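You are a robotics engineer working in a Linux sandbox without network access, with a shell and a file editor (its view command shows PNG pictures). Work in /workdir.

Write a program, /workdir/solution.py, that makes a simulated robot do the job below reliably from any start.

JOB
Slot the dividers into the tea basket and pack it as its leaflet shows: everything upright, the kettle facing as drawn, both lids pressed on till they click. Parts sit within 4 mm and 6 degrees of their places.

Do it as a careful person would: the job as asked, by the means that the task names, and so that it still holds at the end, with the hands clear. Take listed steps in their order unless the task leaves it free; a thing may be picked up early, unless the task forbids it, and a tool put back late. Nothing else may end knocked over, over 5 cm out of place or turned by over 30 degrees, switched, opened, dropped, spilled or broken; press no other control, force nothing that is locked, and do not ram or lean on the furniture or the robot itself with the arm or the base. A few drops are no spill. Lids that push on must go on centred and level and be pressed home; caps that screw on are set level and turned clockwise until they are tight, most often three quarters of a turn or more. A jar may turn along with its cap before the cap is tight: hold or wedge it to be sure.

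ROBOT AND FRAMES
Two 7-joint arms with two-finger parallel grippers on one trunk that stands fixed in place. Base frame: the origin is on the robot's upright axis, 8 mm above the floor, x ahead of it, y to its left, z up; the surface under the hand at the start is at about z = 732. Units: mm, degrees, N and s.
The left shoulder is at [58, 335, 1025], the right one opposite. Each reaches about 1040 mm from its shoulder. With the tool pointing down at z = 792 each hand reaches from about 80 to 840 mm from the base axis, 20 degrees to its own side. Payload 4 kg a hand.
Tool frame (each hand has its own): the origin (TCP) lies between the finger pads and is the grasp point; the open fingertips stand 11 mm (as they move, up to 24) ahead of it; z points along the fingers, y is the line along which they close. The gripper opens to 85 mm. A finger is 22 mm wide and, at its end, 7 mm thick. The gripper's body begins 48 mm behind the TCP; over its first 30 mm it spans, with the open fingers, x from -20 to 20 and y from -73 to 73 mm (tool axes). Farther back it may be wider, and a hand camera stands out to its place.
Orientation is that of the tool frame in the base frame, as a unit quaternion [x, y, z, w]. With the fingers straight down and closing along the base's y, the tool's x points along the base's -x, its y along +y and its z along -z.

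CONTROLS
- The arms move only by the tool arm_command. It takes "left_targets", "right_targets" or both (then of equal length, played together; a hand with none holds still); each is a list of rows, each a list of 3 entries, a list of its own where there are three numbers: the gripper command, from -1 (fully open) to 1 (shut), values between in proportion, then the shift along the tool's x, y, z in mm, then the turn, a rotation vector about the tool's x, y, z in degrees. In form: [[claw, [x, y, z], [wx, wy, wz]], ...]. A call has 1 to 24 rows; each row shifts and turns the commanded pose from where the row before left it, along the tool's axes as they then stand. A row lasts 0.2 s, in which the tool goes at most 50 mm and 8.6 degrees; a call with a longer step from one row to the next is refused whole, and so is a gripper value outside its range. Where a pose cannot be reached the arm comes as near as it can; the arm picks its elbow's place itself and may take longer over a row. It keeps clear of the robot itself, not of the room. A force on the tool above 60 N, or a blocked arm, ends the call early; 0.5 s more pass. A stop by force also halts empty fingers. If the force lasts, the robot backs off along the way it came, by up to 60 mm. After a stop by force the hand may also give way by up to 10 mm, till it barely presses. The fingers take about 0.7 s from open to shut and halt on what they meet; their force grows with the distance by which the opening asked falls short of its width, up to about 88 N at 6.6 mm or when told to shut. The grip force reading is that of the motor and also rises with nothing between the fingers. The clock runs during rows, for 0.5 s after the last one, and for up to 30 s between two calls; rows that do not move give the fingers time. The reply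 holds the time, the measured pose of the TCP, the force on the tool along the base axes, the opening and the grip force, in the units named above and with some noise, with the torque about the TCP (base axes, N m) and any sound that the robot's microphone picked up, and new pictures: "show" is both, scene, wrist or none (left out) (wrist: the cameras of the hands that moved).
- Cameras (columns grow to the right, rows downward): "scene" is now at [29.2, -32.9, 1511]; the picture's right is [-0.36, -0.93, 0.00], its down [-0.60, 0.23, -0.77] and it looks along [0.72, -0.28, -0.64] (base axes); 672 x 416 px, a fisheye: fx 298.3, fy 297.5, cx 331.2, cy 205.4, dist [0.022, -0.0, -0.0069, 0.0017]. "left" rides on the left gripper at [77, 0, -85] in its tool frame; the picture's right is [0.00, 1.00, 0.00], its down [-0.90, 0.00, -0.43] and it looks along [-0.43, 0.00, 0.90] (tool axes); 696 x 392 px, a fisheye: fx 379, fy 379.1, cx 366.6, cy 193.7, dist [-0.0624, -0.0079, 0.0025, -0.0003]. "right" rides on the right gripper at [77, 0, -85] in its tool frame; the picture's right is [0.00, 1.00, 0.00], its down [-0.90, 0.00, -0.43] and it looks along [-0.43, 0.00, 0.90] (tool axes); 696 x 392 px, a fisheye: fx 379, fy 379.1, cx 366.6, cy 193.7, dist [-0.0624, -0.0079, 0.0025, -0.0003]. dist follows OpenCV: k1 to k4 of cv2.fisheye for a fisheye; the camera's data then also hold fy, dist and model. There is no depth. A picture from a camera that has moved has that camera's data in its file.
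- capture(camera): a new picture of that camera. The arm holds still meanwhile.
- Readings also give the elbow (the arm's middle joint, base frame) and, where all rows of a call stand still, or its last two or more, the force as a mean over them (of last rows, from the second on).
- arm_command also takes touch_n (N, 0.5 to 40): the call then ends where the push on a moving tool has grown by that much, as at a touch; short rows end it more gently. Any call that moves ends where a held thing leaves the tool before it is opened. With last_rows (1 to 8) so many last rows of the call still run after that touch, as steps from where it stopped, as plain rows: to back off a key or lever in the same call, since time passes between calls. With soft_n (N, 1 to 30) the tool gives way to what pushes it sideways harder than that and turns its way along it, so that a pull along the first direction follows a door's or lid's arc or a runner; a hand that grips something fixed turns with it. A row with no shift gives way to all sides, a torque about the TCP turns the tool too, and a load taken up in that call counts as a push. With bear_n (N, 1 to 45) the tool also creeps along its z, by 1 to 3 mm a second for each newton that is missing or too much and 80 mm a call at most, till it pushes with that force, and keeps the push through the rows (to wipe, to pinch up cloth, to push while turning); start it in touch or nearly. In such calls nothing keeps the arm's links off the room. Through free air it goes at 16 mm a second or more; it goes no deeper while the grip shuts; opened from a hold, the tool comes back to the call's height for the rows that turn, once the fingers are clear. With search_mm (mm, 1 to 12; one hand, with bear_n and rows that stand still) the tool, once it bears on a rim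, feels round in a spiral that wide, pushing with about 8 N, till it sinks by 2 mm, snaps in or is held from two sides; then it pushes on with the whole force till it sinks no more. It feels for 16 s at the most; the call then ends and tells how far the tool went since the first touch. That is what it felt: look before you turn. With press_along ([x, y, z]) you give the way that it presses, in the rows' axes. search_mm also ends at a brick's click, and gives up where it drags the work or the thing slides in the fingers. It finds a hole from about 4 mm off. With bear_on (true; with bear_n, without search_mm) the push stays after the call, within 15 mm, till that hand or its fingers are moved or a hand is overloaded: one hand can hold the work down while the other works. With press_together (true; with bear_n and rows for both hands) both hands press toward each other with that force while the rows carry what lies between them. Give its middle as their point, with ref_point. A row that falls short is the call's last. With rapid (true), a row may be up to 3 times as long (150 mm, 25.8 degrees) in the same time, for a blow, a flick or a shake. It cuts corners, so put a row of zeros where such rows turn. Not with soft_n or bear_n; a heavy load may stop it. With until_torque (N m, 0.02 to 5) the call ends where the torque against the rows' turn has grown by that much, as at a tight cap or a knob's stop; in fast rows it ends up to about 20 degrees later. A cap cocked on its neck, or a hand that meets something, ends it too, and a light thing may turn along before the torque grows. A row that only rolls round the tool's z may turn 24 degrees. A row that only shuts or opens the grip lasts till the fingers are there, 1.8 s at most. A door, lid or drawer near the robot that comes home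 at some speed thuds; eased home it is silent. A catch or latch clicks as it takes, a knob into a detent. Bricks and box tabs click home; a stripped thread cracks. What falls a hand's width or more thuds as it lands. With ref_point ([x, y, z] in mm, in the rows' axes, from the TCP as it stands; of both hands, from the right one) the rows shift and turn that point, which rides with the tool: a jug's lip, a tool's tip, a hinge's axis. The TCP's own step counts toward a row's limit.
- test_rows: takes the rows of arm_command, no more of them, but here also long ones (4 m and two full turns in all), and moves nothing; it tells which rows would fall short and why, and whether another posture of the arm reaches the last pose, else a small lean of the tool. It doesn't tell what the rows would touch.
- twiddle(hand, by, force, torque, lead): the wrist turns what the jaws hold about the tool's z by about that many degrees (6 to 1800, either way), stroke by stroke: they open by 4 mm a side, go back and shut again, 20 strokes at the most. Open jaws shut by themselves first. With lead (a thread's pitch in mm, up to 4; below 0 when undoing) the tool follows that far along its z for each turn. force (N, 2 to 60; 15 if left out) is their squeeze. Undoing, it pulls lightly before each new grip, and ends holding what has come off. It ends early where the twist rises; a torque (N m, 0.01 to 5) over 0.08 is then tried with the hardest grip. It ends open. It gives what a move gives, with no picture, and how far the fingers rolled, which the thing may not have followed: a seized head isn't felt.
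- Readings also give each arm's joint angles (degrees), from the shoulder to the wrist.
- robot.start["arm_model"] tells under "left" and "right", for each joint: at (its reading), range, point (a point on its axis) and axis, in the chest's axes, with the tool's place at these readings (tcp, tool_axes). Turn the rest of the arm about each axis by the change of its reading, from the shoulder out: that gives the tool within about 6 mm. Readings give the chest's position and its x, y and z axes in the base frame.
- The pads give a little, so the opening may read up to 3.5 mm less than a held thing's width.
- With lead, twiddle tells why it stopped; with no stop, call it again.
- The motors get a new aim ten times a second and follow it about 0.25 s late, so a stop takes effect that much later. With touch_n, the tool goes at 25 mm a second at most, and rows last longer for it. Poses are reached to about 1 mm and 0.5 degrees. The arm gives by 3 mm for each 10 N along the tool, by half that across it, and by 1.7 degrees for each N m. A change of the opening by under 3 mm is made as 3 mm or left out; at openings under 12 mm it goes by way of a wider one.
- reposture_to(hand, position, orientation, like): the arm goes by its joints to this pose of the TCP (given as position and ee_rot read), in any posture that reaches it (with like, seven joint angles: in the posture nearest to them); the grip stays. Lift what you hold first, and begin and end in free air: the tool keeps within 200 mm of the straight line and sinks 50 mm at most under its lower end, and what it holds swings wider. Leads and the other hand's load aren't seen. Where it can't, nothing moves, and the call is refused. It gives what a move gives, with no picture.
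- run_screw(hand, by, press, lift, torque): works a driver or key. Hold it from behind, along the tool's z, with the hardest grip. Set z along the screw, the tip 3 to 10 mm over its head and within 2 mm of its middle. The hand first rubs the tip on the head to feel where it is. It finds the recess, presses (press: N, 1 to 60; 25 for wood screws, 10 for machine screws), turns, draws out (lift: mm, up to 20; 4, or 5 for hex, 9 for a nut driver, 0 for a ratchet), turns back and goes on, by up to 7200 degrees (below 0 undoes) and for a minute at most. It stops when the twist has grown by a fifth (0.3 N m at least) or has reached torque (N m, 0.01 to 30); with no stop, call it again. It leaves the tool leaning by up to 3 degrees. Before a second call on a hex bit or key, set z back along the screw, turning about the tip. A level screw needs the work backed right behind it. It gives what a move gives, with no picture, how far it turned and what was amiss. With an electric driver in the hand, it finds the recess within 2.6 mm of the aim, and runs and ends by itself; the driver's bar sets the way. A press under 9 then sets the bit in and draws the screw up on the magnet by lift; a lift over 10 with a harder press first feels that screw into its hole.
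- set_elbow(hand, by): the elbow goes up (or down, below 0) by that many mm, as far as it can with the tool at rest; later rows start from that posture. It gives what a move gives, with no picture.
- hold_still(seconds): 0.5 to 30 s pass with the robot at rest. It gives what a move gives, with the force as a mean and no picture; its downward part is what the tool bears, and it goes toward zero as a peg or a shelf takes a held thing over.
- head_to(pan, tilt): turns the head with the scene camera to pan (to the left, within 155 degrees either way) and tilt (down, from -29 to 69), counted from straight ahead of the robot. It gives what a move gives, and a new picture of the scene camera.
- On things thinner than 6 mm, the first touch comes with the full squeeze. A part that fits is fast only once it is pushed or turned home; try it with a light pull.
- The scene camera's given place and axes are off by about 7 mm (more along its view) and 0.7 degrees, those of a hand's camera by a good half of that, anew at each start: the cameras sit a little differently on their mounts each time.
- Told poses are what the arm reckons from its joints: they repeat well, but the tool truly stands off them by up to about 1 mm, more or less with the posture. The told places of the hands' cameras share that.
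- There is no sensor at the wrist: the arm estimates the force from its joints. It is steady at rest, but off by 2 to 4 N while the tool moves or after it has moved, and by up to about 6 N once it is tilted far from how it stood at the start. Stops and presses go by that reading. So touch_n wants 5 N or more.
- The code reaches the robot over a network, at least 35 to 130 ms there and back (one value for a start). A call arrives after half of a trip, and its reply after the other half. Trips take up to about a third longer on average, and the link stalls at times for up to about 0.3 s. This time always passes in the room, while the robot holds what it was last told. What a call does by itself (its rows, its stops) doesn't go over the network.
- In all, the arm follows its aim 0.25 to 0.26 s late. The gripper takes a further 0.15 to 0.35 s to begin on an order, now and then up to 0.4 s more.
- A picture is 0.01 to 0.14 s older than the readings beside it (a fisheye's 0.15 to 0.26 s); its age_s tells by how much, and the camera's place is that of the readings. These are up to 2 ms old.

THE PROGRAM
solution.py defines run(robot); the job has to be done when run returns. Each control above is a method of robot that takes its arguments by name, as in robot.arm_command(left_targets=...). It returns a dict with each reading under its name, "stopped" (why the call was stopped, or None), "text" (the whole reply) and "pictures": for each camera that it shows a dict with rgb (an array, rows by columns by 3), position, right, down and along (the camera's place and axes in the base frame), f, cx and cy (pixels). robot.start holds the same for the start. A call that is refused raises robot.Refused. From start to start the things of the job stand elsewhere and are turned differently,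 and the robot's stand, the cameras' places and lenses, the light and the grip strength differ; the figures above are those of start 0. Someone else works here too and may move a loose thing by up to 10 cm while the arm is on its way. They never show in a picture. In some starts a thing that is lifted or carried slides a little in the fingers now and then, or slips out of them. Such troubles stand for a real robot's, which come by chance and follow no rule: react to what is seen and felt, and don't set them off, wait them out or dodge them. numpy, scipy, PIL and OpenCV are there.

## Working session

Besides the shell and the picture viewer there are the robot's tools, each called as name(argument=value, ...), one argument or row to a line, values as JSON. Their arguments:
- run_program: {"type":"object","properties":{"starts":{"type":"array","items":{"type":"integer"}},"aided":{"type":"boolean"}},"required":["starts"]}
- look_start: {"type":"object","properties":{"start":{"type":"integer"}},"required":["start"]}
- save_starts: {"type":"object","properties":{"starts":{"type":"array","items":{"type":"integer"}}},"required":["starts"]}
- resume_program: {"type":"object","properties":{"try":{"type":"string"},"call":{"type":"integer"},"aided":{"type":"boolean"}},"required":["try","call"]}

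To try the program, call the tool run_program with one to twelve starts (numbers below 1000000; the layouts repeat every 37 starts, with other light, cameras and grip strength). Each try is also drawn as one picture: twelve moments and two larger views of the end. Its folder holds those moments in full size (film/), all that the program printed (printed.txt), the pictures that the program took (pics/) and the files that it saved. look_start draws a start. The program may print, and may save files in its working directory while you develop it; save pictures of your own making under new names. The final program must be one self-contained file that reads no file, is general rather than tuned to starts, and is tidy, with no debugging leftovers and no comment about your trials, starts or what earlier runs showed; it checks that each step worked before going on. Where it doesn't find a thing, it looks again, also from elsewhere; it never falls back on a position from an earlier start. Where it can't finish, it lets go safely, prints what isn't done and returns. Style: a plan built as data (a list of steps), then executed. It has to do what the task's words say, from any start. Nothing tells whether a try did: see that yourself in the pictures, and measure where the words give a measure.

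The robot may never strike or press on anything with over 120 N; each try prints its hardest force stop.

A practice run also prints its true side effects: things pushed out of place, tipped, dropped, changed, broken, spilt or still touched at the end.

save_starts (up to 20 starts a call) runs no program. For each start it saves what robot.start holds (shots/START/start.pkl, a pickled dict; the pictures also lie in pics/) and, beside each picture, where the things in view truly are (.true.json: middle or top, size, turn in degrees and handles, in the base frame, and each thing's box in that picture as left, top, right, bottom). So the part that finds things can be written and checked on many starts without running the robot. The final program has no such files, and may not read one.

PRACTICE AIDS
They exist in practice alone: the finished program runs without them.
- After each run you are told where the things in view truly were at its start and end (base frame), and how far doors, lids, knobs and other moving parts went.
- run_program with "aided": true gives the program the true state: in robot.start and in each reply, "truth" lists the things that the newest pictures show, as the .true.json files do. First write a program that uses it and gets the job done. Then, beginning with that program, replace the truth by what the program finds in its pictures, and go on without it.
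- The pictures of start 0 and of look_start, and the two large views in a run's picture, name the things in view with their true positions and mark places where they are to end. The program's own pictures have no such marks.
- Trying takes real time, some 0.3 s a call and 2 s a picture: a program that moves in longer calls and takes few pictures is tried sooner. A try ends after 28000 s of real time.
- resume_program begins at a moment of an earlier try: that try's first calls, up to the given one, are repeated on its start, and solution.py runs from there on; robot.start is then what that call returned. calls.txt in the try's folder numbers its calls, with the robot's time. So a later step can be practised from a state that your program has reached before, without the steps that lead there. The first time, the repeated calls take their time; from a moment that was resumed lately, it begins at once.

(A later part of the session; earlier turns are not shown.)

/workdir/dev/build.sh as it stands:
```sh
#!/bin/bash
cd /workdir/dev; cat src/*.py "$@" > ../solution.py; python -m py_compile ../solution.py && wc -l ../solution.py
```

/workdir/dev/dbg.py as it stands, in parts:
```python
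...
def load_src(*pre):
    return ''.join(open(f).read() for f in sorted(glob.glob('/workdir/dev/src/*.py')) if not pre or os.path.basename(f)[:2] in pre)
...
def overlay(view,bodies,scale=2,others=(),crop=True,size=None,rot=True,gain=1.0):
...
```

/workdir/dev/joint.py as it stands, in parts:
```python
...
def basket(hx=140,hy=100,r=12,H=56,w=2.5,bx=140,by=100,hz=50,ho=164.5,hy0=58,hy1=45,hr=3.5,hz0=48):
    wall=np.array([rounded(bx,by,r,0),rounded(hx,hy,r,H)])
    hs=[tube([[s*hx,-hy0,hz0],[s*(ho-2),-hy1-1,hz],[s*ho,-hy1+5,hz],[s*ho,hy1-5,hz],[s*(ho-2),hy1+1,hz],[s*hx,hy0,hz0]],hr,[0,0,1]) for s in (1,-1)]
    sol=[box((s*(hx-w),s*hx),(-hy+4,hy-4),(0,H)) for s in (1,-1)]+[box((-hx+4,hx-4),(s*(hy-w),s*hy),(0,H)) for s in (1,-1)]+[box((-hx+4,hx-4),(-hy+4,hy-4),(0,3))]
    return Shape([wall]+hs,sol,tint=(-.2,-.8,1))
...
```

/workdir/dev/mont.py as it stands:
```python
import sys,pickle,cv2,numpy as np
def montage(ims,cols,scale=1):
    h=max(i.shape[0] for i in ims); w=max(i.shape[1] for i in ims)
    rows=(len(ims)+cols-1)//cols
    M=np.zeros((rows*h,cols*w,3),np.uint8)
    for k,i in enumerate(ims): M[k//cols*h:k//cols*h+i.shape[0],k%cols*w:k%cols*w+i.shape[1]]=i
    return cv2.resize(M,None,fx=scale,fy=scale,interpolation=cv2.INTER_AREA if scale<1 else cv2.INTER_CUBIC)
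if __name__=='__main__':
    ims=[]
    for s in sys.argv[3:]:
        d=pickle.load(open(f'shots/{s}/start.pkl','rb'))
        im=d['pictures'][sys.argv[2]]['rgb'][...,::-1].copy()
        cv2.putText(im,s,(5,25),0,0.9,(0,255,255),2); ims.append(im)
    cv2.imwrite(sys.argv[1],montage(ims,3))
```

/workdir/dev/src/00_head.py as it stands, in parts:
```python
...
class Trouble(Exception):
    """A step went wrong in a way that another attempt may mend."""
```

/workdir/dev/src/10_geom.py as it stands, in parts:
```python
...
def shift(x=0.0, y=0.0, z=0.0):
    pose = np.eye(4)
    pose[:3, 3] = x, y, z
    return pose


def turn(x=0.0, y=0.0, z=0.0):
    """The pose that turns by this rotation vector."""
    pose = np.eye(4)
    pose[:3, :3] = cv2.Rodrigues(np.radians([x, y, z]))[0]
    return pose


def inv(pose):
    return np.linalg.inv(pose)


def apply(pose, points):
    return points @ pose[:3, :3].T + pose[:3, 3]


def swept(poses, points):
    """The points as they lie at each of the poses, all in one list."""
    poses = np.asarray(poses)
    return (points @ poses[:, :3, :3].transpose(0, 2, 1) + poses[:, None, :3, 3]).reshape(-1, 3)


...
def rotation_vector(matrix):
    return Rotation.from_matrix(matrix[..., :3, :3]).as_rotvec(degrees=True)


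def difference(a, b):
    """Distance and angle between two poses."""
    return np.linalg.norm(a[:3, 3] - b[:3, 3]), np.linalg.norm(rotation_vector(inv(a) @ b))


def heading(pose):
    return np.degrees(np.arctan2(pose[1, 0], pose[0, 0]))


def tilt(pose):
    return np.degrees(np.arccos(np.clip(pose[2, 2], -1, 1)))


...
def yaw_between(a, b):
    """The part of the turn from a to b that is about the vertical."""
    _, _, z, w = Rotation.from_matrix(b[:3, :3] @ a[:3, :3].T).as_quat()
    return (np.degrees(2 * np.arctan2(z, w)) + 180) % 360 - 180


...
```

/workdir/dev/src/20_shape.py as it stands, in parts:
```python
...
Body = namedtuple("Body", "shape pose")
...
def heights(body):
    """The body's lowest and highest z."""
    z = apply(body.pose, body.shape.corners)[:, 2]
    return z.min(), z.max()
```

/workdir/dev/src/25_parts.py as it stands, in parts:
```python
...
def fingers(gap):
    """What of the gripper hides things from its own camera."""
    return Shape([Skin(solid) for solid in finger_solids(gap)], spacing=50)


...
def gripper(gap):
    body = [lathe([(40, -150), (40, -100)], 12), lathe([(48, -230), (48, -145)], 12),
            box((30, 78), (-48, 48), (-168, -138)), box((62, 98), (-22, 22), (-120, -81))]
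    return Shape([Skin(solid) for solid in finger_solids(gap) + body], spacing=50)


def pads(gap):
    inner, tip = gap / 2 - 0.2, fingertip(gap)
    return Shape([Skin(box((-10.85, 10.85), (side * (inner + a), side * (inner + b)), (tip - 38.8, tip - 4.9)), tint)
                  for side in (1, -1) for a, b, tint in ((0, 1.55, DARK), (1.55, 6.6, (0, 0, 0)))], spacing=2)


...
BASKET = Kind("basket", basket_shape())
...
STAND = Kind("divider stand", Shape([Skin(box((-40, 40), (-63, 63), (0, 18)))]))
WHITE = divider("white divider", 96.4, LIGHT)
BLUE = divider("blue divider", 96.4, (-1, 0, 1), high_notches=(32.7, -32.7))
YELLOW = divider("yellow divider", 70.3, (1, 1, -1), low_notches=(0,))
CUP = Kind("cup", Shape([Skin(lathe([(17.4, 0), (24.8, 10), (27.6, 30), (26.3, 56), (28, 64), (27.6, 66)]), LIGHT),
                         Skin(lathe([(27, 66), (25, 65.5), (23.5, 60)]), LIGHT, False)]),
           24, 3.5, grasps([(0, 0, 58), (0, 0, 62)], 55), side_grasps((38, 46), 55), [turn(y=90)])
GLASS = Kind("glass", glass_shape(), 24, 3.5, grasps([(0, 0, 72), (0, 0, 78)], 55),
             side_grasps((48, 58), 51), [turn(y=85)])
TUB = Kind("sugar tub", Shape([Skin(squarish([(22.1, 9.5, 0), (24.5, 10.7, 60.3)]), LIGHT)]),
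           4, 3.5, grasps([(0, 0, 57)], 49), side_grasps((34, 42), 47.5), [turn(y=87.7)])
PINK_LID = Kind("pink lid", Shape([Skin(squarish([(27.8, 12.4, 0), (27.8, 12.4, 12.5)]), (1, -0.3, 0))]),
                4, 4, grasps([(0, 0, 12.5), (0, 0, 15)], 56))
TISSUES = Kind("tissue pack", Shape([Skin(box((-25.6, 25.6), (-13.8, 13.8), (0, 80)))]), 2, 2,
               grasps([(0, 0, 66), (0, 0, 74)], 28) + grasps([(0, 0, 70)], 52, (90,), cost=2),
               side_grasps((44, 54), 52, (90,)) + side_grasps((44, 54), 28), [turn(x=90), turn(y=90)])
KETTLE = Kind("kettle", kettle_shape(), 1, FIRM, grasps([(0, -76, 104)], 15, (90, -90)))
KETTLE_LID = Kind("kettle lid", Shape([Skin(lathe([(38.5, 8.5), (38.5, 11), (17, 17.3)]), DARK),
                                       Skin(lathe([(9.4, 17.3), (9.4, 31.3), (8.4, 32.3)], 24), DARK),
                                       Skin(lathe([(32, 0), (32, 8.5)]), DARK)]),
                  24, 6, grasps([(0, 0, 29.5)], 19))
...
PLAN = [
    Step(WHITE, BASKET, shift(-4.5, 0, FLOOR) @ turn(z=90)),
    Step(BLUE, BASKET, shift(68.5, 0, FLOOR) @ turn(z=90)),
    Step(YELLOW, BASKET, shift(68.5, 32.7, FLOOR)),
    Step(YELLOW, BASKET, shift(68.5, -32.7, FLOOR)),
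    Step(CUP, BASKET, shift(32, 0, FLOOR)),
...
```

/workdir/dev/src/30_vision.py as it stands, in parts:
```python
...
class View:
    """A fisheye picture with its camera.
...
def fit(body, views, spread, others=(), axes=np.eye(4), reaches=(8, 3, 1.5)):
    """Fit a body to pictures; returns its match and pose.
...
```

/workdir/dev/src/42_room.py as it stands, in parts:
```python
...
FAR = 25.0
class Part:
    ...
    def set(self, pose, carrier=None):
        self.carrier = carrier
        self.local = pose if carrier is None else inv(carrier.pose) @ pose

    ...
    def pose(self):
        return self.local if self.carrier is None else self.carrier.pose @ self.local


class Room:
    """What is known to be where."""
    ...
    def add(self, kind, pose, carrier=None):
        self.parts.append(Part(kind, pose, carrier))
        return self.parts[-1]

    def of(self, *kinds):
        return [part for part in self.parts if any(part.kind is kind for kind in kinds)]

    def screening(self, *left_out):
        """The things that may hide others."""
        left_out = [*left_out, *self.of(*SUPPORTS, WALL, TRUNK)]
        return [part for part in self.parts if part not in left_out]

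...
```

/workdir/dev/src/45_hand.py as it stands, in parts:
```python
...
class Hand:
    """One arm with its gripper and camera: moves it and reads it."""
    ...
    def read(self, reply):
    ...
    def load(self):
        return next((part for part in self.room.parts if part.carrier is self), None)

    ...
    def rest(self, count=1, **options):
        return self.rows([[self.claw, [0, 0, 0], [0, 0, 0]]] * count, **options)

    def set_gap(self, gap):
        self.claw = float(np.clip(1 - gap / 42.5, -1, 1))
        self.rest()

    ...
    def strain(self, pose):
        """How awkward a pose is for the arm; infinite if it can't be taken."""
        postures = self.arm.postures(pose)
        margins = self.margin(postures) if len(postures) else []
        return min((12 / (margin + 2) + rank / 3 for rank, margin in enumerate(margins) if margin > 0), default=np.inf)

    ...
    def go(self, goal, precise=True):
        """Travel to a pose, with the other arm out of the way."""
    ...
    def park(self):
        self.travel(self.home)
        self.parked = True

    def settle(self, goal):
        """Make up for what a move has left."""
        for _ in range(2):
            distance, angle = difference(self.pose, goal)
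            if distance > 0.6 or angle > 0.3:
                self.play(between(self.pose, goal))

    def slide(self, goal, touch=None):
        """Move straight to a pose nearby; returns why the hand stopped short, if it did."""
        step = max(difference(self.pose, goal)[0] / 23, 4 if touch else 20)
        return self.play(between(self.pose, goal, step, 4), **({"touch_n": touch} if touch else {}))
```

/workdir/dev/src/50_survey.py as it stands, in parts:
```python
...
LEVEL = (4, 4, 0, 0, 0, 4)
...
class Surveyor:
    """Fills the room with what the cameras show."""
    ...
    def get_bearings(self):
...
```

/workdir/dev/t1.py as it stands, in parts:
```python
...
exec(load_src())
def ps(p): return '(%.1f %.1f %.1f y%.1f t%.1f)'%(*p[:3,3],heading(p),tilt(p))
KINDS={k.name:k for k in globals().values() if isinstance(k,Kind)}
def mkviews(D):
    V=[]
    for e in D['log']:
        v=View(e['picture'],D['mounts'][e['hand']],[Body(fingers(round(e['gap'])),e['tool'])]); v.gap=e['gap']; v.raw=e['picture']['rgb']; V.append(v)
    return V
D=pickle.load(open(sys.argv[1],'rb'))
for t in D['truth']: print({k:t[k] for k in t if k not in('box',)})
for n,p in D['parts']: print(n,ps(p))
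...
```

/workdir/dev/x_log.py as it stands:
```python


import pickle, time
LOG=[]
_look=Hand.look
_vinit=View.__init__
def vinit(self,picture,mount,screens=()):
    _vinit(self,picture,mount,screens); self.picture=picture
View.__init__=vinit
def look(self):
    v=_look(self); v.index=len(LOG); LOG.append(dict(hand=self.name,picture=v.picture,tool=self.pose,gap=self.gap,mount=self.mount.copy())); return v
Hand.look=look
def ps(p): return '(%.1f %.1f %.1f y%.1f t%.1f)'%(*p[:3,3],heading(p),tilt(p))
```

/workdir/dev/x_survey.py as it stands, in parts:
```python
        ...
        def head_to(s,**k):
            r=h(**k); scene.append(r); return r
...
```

View /workdir/v/a.png

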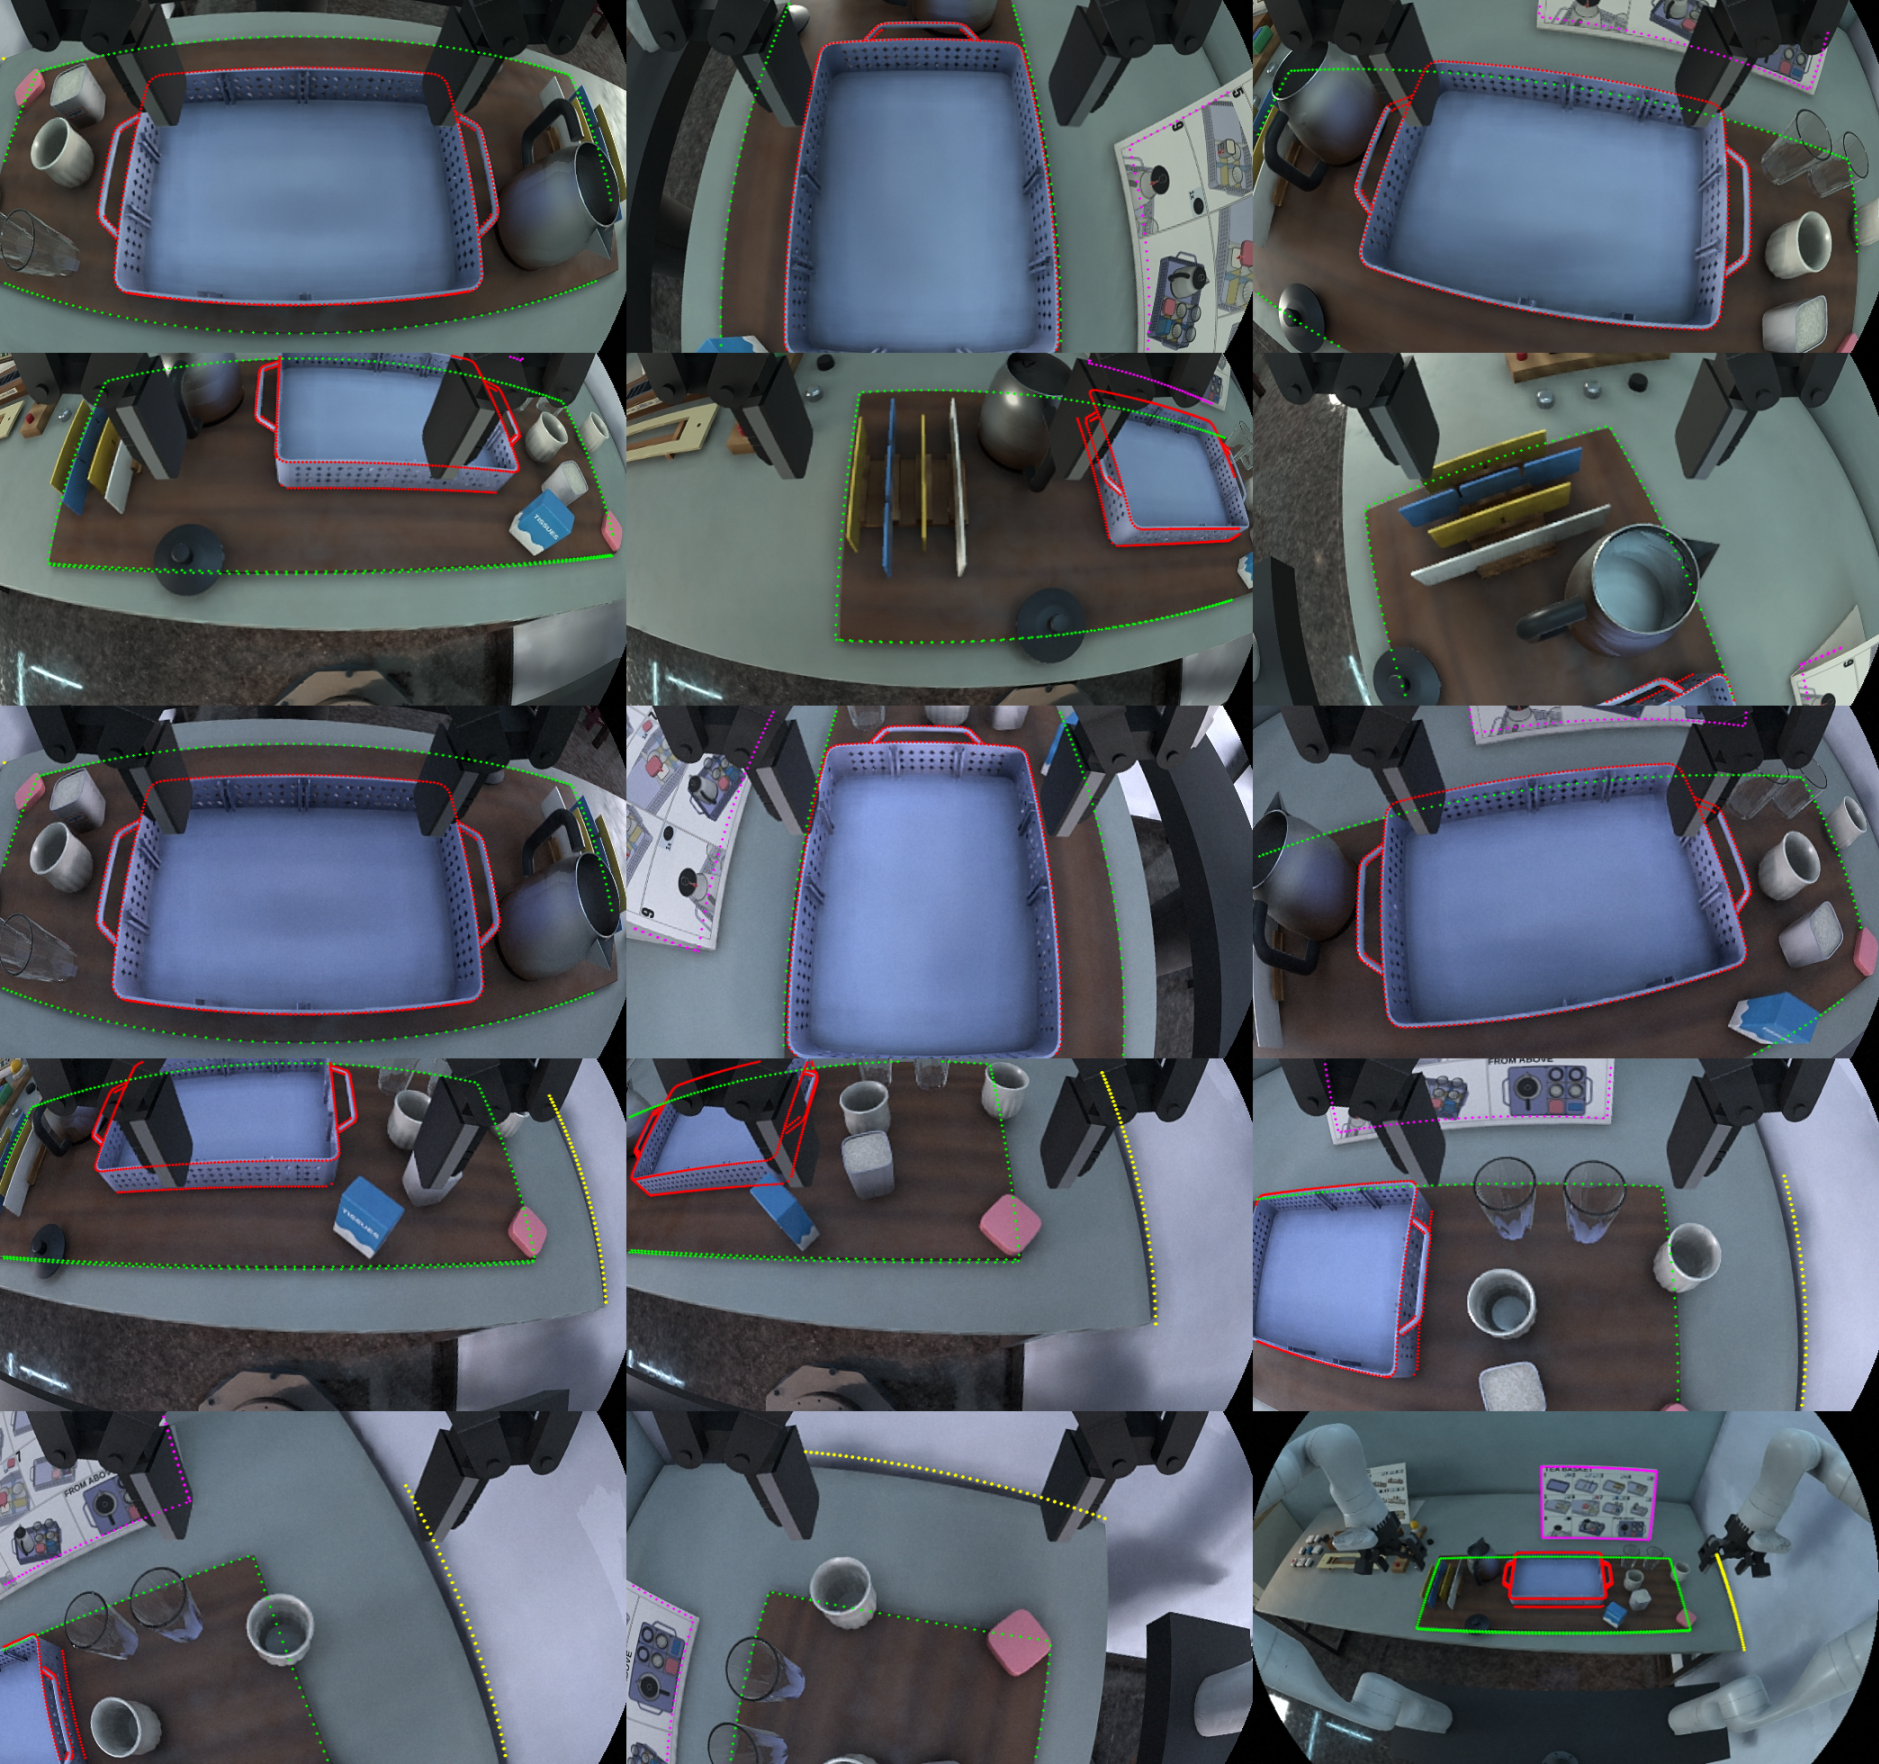

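```bash
cd /workdir/dev; cat > src/60_choose.py <<'EOF'
# ---------------------------------------------------------------- choosing grasps

Move = namedtuple("Move", "cost hand part grasp goal")

HOVER = 60
RELEASE = 8


def alike(kind):
    """The turns that leave a thing of this kind as it was."""
    return [turn(z=360 * i / kind.symmetry) for i in range(kind.symmetry)]


def opening(width, play):
    return round(min(max(width + play, 15), 85))


def tightness(room, part, tool, width, play=RELEASE):
    """How closely the gripper passes other things on its way in and out; infinite where it would touch."""
    way = [tool @ shift(z=-back) for back in (0, HOVER / 3, 2 * HOVER / 3, HOVER)]
    points = np.vstack([swept(way, gripper(opening(width, play)).cloud), apply(tool, fingers(round(width)).cloud)])
    gaps = room.gaps(points, [part])
    return np.sum(6 / gaps - 6 / FAR) if gaps.min() > 1.2 else np.inf


def efforts(room, part, tool, width):
    """What it costs each hand to take or leave a part with the tool at this pose."""
    lean = 180 - tilt(tool)
    cost = (lean / 35) ** 2 + tightness(room, part, tool, width) if lean < 67 else np.inf
    if cost == np.inf:
        return [cost] * len(room.hands)
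    return [cost + max(hand.strain(tool), hand.strain(shift(z=1.5 * HOVER) @ tool)) for hand in room.hands]


def best_move(room, part, holds, goals, limit=40):
    """The easiest way to bring a part to one of the goals in one grasp, or None."""
    best, turns = None, alike(part.kind)
    ends = [goal @ spin for goal in goals for spin in turns]
    for hold in sorted(holds, key=lambda hold: hold.cost):
        if hold.cost >= limit:
            break
        takes = np.array([efforts(room, part, part.pose @ spin @ hold.pose, hold.width) for spin in turns])
        if hold.cost + takes.min() >= limit:
            continue
        leaves = np.array([efforts(room, part, end @ hold.pose, hold.width) for end in ends])
        twists = np.abs([[yaw_between(part.pose @ spin, end) for end in ends] for spin in turns])
        costs = hold.cost + takes[:, None] + leaves + twists[..., None] / 300
        i, j, k = np.unravel_index(costs.argmin(), costs.shape)
        if costs[i, j, k] < limit:
            limit = costs[i, j, k]
            best = Move(limit, room.hands[k], part, hold._replace(pose=turns[i] @ hold.pose), ends[j] @ inv(turns[i]))
    return best


EOF
cat > x_phys.py <<'EOF'
import json
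def seed_from_truth(S,truth):
    room=S.room; names={'plain white divider':WHITE,'notched blue divider':BLUE,'short yellow divider':YELLOW,'small travel kettle':KETTLE,'small tea glass':GLASS,'small fluted cup':CUP,'square sugar tub':TUB,'blue tissue pack':TISSUES,'black kettle lid':KETTLE_LID,'pink tub lid':PINK_LID,'divider stand':STAND}
    z0=S.basket.pose[2,3]
    for t in truth:
        k=names.get(t['name'])
        if not k: continue
        p=shift(*t['centre'][:2],z0+(6 if k in(WHITE,BLUE,YELLOW) else 0))@turn(z=t['yaw']+(90 if k is STAND else 0))
        if k is KETTLE: p=p@shift(y=16.5)
        room.add(k,p)
def tr(r,name,near):
    c=[t for t in r.get('truth',[]) if name in t['name']]
    if not c: return None
    t=min(c,key=lambda t:np.linalg.norm(np.array(t['centre'])-near[:3,3])); return t['centre'],t['yaw'],t['tilt'],t['foot_top_z']
def run(robot):
    try: run2(robot)
    except Trouble as e: print('TROUBLE',e)
    finally: pickle.dump(dict(log=LOG,fits=FITS),open('log.pkl','wb'))
FITS=[]
def run2(robot):
    room=Room(); H=[Hand(robot,n,room) for n in ('left','right')]
    S=Surveyor(robot,room)
    views=S.get_bearings()
    seed_from_truth(S,robot.head_to(pan=0,tilt=55)['truth'])
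    for p in room.of(WHITE,BLUE,YELLOW,KETTLE,GLASS,CUP,TUB,TISSUES,KETTLE_LID,PINK_LID):
        s,q=fit(p,views,LEVEL,room.screening(p),reaches=(3,1.5)); p.set(q)
    done={}
    def note(tag,p,v,s): FITS.append((tag,p.kind.name,p.pose,v.index,s))
    for step in PLAN:
        t0=time.time()
        on=S.basket if step.on is BASKET else room.of(step.on)[0]
        parts=[p for p in room.of(step.kind) if p.carrier is None]
        moves=[best_move(room,p,p.kind.top_grasps,[on.pose@step.place]) for p in parts]
        m=min([m for m in moves if m],key=lambda m:m.cost)
        hand,part,g=m.hand,m.part,m.grasp; rel=inv(on.pose)@m.goal
        print(step.kind.name,hand.name,'cost %.1f'%m.cost,'t%.1f'%(time.time()-t0),ps(part.pose@g.pose),ps(m.goal@g.pose))
        hand.set_gap(85)
        hand.go(part.pose@g.pose@shift(z=-HOVER))
        v=hand.look(); s,q=fit(part,[v],LEVEL,room.screening(part)); d=difference(q,part.pose); part.set(q); note('hover',part,v,s)
        if s<0.35: raise Trouble('moved %.2f'%s)
        tool=part.pose@g.pose
        play=min((20,14,RELEASE),key=lambda play:tightness(room,part,tool,g.width,play)+20/play)
        hand.set_gap(opening(g.width,play)); hand.settle(tool@shift(z=-HOVER))
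        st=hand.slide(tool,touch=8); hand.settle(tool)
        hand.set_gap(g.width-part.kind.squeeze)
        r=robot.hold_still(seconds=0.5); hand.read(r); f0=hand.force
        print('  pick s%.2f d%.1f/%.1f'%(s,*d),st,'gap',hand.gap,'grip',r[hand.name+'_finger_force'],'F',hand.force)
        part.set(part.pose,hand); loc0=part.local
        st=hand.slide(shift(z=HOVER)@hand.pose)
        v=hand.look(); s,q=fit(part,[v],(3,1,3,2,5,2),[],hand.pose); part.set(q,hand); note('lift',part,v,s)
        e=part.local@inv(loc0)
        print('  lift s%.2f'%s,st,np.round(part.local[:3,3]-loc0[:3,3],1),np.round(rotation_vector(e),1),'F',hand.force,'gap',hand.gap)
        top=max(heights(p)[1] for p in room.parts if p is S.basket or p in done.values())
        up=max(top+15-(on.pose@rel)[2,3],40)
        hand.go(shift(z=up)@on.pose@rel@inv(part.local))
        loc0=part.local
        v=hand.look(); s,q=fit(part,[v],(3,1,3,2,5,2),[],hand.pose); part.set(q,hand); note('over',part,v,s)
        s2,q=fit(on,[v],LEVEL,room.screening(on)); d=difference(q,on.pose); on.set(q,on.carrier); note('carrier',on,v,s2)
        print('  over s%.2f'%s,np.round(part.local[:3,3]-loc0[:3,3],1),np.round(rotation_vector(part.local@inv(loc0)),1),'on s%.2f d%.1f/%.1f'%(s2,*d))
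        if s2<0.35: raise Trouble('carrier moved')
        tool=on.pose@rel@inv(part.local)
        hand.settle(shift(z=up)@tool); f0=hand.force; hand.heard=''
        st=hand.slide(shift(z=4)@tool,touch=8); 
        if not st: st=hand.slide(shift(z=-4)@tool,touch=6)
        print('  down',st,np.round(hand.pose[:3,3]-tool[:3,3],1),'dF',hand.force-f0)
        if step.clicks:
            hand.heard=''
            st=hand.rest(10,bear_n=45)
            print('  press',st,np.round(hand.pose[:3,3]-tool[:3,3],1),'dF',hand.force-f0,'click' in hand.heard,hand.heard[:300])
            hand.slide(shift(z=(hand.force-f0)[2]*0.3)@hand.pose)
        part.set(part.pose,on); done[len(done)]=part
        hand.set_gap(opening(g.width,RELEASE))
        hand.slide(hand.pose@shift(z=-HOVER)); hand.set_gap(85)
        v=hand.look(); s,q=fit(part,[v],(3,3,3,2,2,2),room.screening(part)); part.set(q,on); note('after',part,v,s)
        print('  after s%.2f'%s,ps(inv(on.pose)@q),'call',len(LOG),'t',round(time.time()-t0))
    for h in H: h.park()
EOF
./build.sh x_log.py x_phys.py
```

```text
1244 ../solution.py
```

run_program(
  starts=[1],
  aided=true,
)

```text
start 1: the program crashed; ended at 322 s after 234 calls; force stops 0; side effects: none; picture: runs/010_start1/film.png
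truly, at the start (base frame, mm): purple tea basket middle [547.0, 26.0, 778.0], turned -77.0 degrees; short yellow divider middle [414.0, 434.0, 778.0], turned 13.0 degrees; notched blue divider middle [422.0, 401.0, 778.0], turned 13.0 degrees; short yellow divider middle [430.0, 368.0, 778.0], turned 13.0 degrees; plain white divider middle [438.0, 335.0, 778.0], turned 13.0 degrees; small travel kettle middle [514.0, 268.0, 811.0], turned -77.0 degrees; small tea glass middle [690.0, -170.0, 792.0], turned 5.0 degrees; small fluted cup middle [611.0, -231.0, 783.0], turned 12.0 degrees; small tea glass middle [701.0, -292.0, 792.0], turned 103.0 degrees; small fluted cup middle [613.0, -342.0, 783.0], turned 44.0 degrees; square sugar tub middle [441.0, -209.0, 780.0], turned -67.0 degrees; blue tissue pack middle [381.0, -8.0, 790.0], turned -12.0 degrees; black kettle lid middle [364.0, 213.0, 766.0], turned 103.0 degrees; pink tub lid middle [472.0, -326.0, 757.0], turned 13.0 degrees; divider stand middle [426.0, 384.0, 759.0], turned -77.0 degrees; wooden packing board middle [510.0, 32.0, 745.0], turned -77.0 degrees
truly, at the end (base frame, mm): purple tea basket middle [548.0, 27.0, 778.0], turned -76.0 degrees; short yellow divider middle [532.0, -47.0, 776.0], turned -76.0 degrees; notched blue divider middle [564.0, -40.0, 776.0], turned 14.0 degrees; short yellow divider middle [596.0, -32.0, 776.0], turned -76.0 degrees; plain white divider middle [547.0, 31.0, 776.0], turned 14.0 degrees; small travel kettle middle [514.0, 268.0, 811.0], turned -77.0 degrees; small tea glass middle [690.0, -170.0, 792.0], turned 5.0 degrees; small fluted cup middle [555.0, -6.0, 787.0], turned 90.0 degrees; small tea glass middle [701.0, -292.0, 792.0], turned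 103.0 degrees; small fluted cup middle [574.0, -76.0, 787.0], turned 74.0 degrees; square sugar tub middle [441.0, -209.0, 780.0], turned -67.0 degrees; blue tissue pack middle [381.0, -8.0, 790.0], turned -12.0 degrees; black kettle lid middle [364.0, 213.0, 766.0], turned 103.0 degrees; pink tub lid middle [472.0, -326.0, 757.0], turned 13.0 degrees; wooden packing board middle [510.0, 32.0, 745.0], turned -77.0 degrees; tea basket leaflet middle [852.0, -60.0, 873.0], turned -72.0 degrees
1 -3.1] gap 2.8
  over s0.68 [ 0.6  0.1 -0.8] [ 0.1 -0.   0.2] on s0.76 d1.7/0.0
  down stopped in row 3 (left hand): the force on the tool changed by as much as was asked; the commanded pose now lies on the row's line, as far along as the tool got [0.5 0.1 2.3] dF [-0.7 -2.5  2.2]
  after s0.84 (68.9 32.7 8.6 y0.1 t0.5) call 26 t 41
yellow divider left cost 1.9 t0.0 (433.4 437.6 803.3 y13.5 t180.0) (537.5 -68.5 802.3 y-76.3 t180.0)
  pick s0.84 d0.3/0.0 None gap 2.8 grip 70.0 F [-0.7 -2.3 -1.1]
  lift s0.76 None [ 0.4  0.2 -1.2] [-0.6  0.3 -0. ] F [-2.  -1.9 -2.1] gap 2.8
  over s0.71 [ 0.1 -0.4 -2.2] [ 0.3 -0.   0.4] on s0.76 d0.6/0.1
  down stopped in row 2 (left hand): the force on the tool changed by as much as was asked; the commanded pose now lies on the row's line, as far along as the tool got [ 0.4 -0.1  2.9] dF [ 0.3 -0.9  2.2]
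  after s0.83 (70.0 -33.4 9.6 y0.2 t1.2) call 30 t 39
cup left cost 12.6 t5.7 (608.9 -228.7 822.8 y-48.5 t165.0) (553.5 -6.4 827.8 y28.8 t165.0)
  pick s0.44 d0.6/0.4 None gap 55.5 grip 22.3 F [-0.4 -2.6  0.3]
  lift s0.51 None [ 2.4 -0.5 -2. ] [-0.   1.1  0.1] F [-2.6 -0.9 -2.4] gap 55.5
  over s0.43 [ 0.2  0.1 -0.3] [-0.   0.2 -0.2] on s0.77 d1.2/0.0
  down stopped in row 2 (left hand): the force on the tool changed by as much as was asked; the commanded pose now lies on the row's line, as far along as the tool got [ 0.7 -0.4  1.7] dF [-0.8  1.2  1.4]
  after s0.58 (33.1 -2.9 7.2 y165.3 t2.2) call 34 t 49
cup left cost 18.4 t3.1 (609.1 -338.6 821.7 y-46.5 t150.0) (567.9 -75.8 826.7 y-16.2 t150.0)
  pick s0.44 d1.9/0.4 None gap 55.5 grip 21.7 F [-0.2 -1.7 -1.2]
  lift s0.57 None [ 0.1  0.3 -3.7] [-0.  -2.2  0.1] F [-0.5 -0.7 -3.6] gap 55.5
  over s0.52 [0.8 0.  0.3] [ 0.4  1.  -0.2] on s0.79 d1.4/0.0
  down stopped in row 2 (left hand): the force on the tool changed by as much as was asked; the commanded pose now lies on the row's line, as far along as the tool got [ 0.5 -0.5  1.8] dF [-0.3  1.4  1.2]
  after s0.68 (105.7 1.1 7.8 y149.9 t1.0) call 38 t 36
Traceback (most recent call last):
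  File "solution.py", line 1184, in run
    try: run2(robot)
         ~~~~^^^^^^^
  File "solution.py", line 1202, in run2
    m=min([m for m in moves if m],key=lambda m:m.cost)
ValueError: min() iterable argument is empty
```

```bash
cd /workdir; head -16 runs/010_start1/printed.txt | cut -c1-200; ls runs/010_start1
```

```text
white divider left cost 2.6 t0.1 (418.4 329.1 803.3 y13.4 t180.0) (526.6 25.4 802.3 y13.5 t180.0)
  pick s0.87 d0.6/0.1 None gap 2.8 grip 69.5 F [-2.5 -0.7 -2.5]
  lift s0.88 None [ 0.8  0.1 -4.4] [-0.2  2.8  0.2] F [-0.7 -1.1 -3.9] gap 2.8
  over s0.71 [-1.  -0.4  0. ] [-0.  -2.7  0.1] on s0.80 d1.8/0.1
  down stopped in row 2 (left hand): the force on the tool changed by as much as was asked; the commanded pose now lies on the row's line, as far along as the tool got [-0.4  0.2  3.5] dF [-0.7 -0.6 -
  after s0.85 (-4.8 -0.5 9.1 y90.2 t0.6) call 18 t 44
blue divider left cost 1.5 t0.0 (441.5 404.6 803.3 y13.5 t180.0) (583.0 -38.0 802.3 y13.4 t180.0)
  pick s0.71 d0.8/0.0 None gap 2.8 grip 70.2 F [-2.2 -1.5 -1.1]
  lift s0.73 None [ 5.6 -0.4  2. ] [-0.1  6.5 -0. ] F [-1.6 -1.4 -1.9] gap 2.8
  over s0.71 [-6.3  1.  -1.3] [-0.6 -6.3 -0.1] on s0.72 d0.3/0.3
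  down None [ 0.1  0.  -1.6] dF [ 0.3 -2.2  3.6]
  after s0.70 (67.6 0.7 4.0 y89.9 t0.4) call 22 t 43
yellow divider left cost 2.0 t0.1 (449.5 371.6 803.3 y13.4 t180.0) (600.2 -54.3 802.3 y-76.2 t180.0)
  pick s0.84 d0.7/0.1 None gap 2.8 grip 70.3 F [-1.7 -0.6 -1.1]
  lift s0.77 None [ 0.6 -0.4 -2.2] [-0.1  0.3 -0.2] F [-1.9 -1.1 -3.1] gap 2.8
  over s0.68 [ 0.6  0.1 -0.8] [ 0.1 -0.   0.2] on s0.76 d1.7/0.0
calls.txt
film
film.png
log.pkl
pics
printed.txt
solution.py
```

View /workdir/runs/010_start1/film.png

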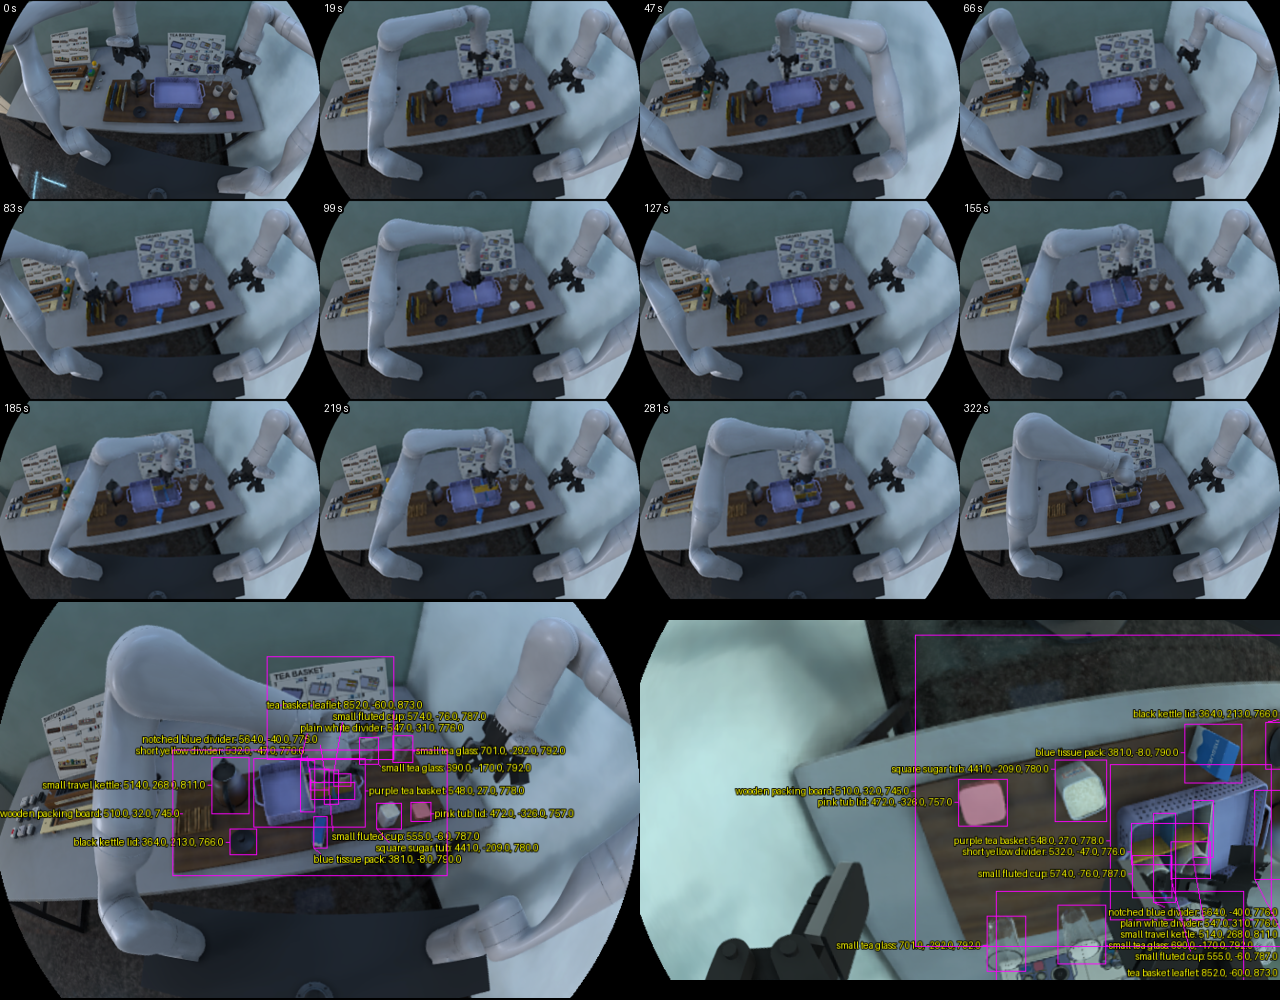

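```bash
cd /workdir/dev; cat >> dbg.py <<'EOF'
def setup(g):
    exec(load_src(),g)
    exec('''
def ps(p): return '(%.1f %.1f %.1f y%.1f t%.1f)'%(*p[:3,3],heading(p),tilt(p))
KINDS={k.name:k for k in list(globals().values()) if isinstance(k,Kind)}
def mkview(e,mount=None):
    v=View(e['picture'],e['mount'] if mount is None else mount,[Body(fingers(round(e['gap'])),e['tool'])]); v.gap=e['gap']; v.raw=e['picture']['rgb']; v.tool=e['tool']; v.hand=e['hand']; return v
def mkviews(D):
    last={e['hand']:e['mount'] for e in D['log']}; last.update(D.get('mounts',{}))
    return [mkview(e,last[e['hand']].copy()) for e in D['log']]
''',g)
def label(im,t): cv2.putText(im,t,(4,16),0,0.5,(0,255,255),1,cv2.LINE_AA); return im
EOF
cat > t2.py <<'EOF'
from dbg import *
setup(globals())
D=pickle.load(open(sys.argv[1],'rb')); V=mkviews(D)
sel=[int(a) for a in sys.argv[2].split(',')]
ims=[]
for tag,name,pose,i,s in D['fits']:
    if i in sel and tag!='carrier':
        ims.append(label(overlay(V[i],[Body(KINDS[name].shape,pose),Body(pads(V[i].gap),V[i].tool)] if tag in('lift','over') else [Body(KINDS[name].shape,pose)],size=450,others=V[i].screens if tag=='x' else ()),'%d %s %.2f'%(i,tag,s)))
cv2.imwrite('/workdir/v/a.png',montage(ims,4,1))
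for h in ('left','right'):
    m=[v.mount for v in V if v.hand==h][0]; print(h,m[:3,3],rotation_vector(m))
EOF
python t2.py ../runs/010_start1/log.pkl 14,15,16,17,30,31,32,33
```

```text
left [-1.11  0.36 -2.08] [-0.3  -0.24  0.13]
right [-3.46  1.79  3.83] [0.5  0.83 0.06]
```

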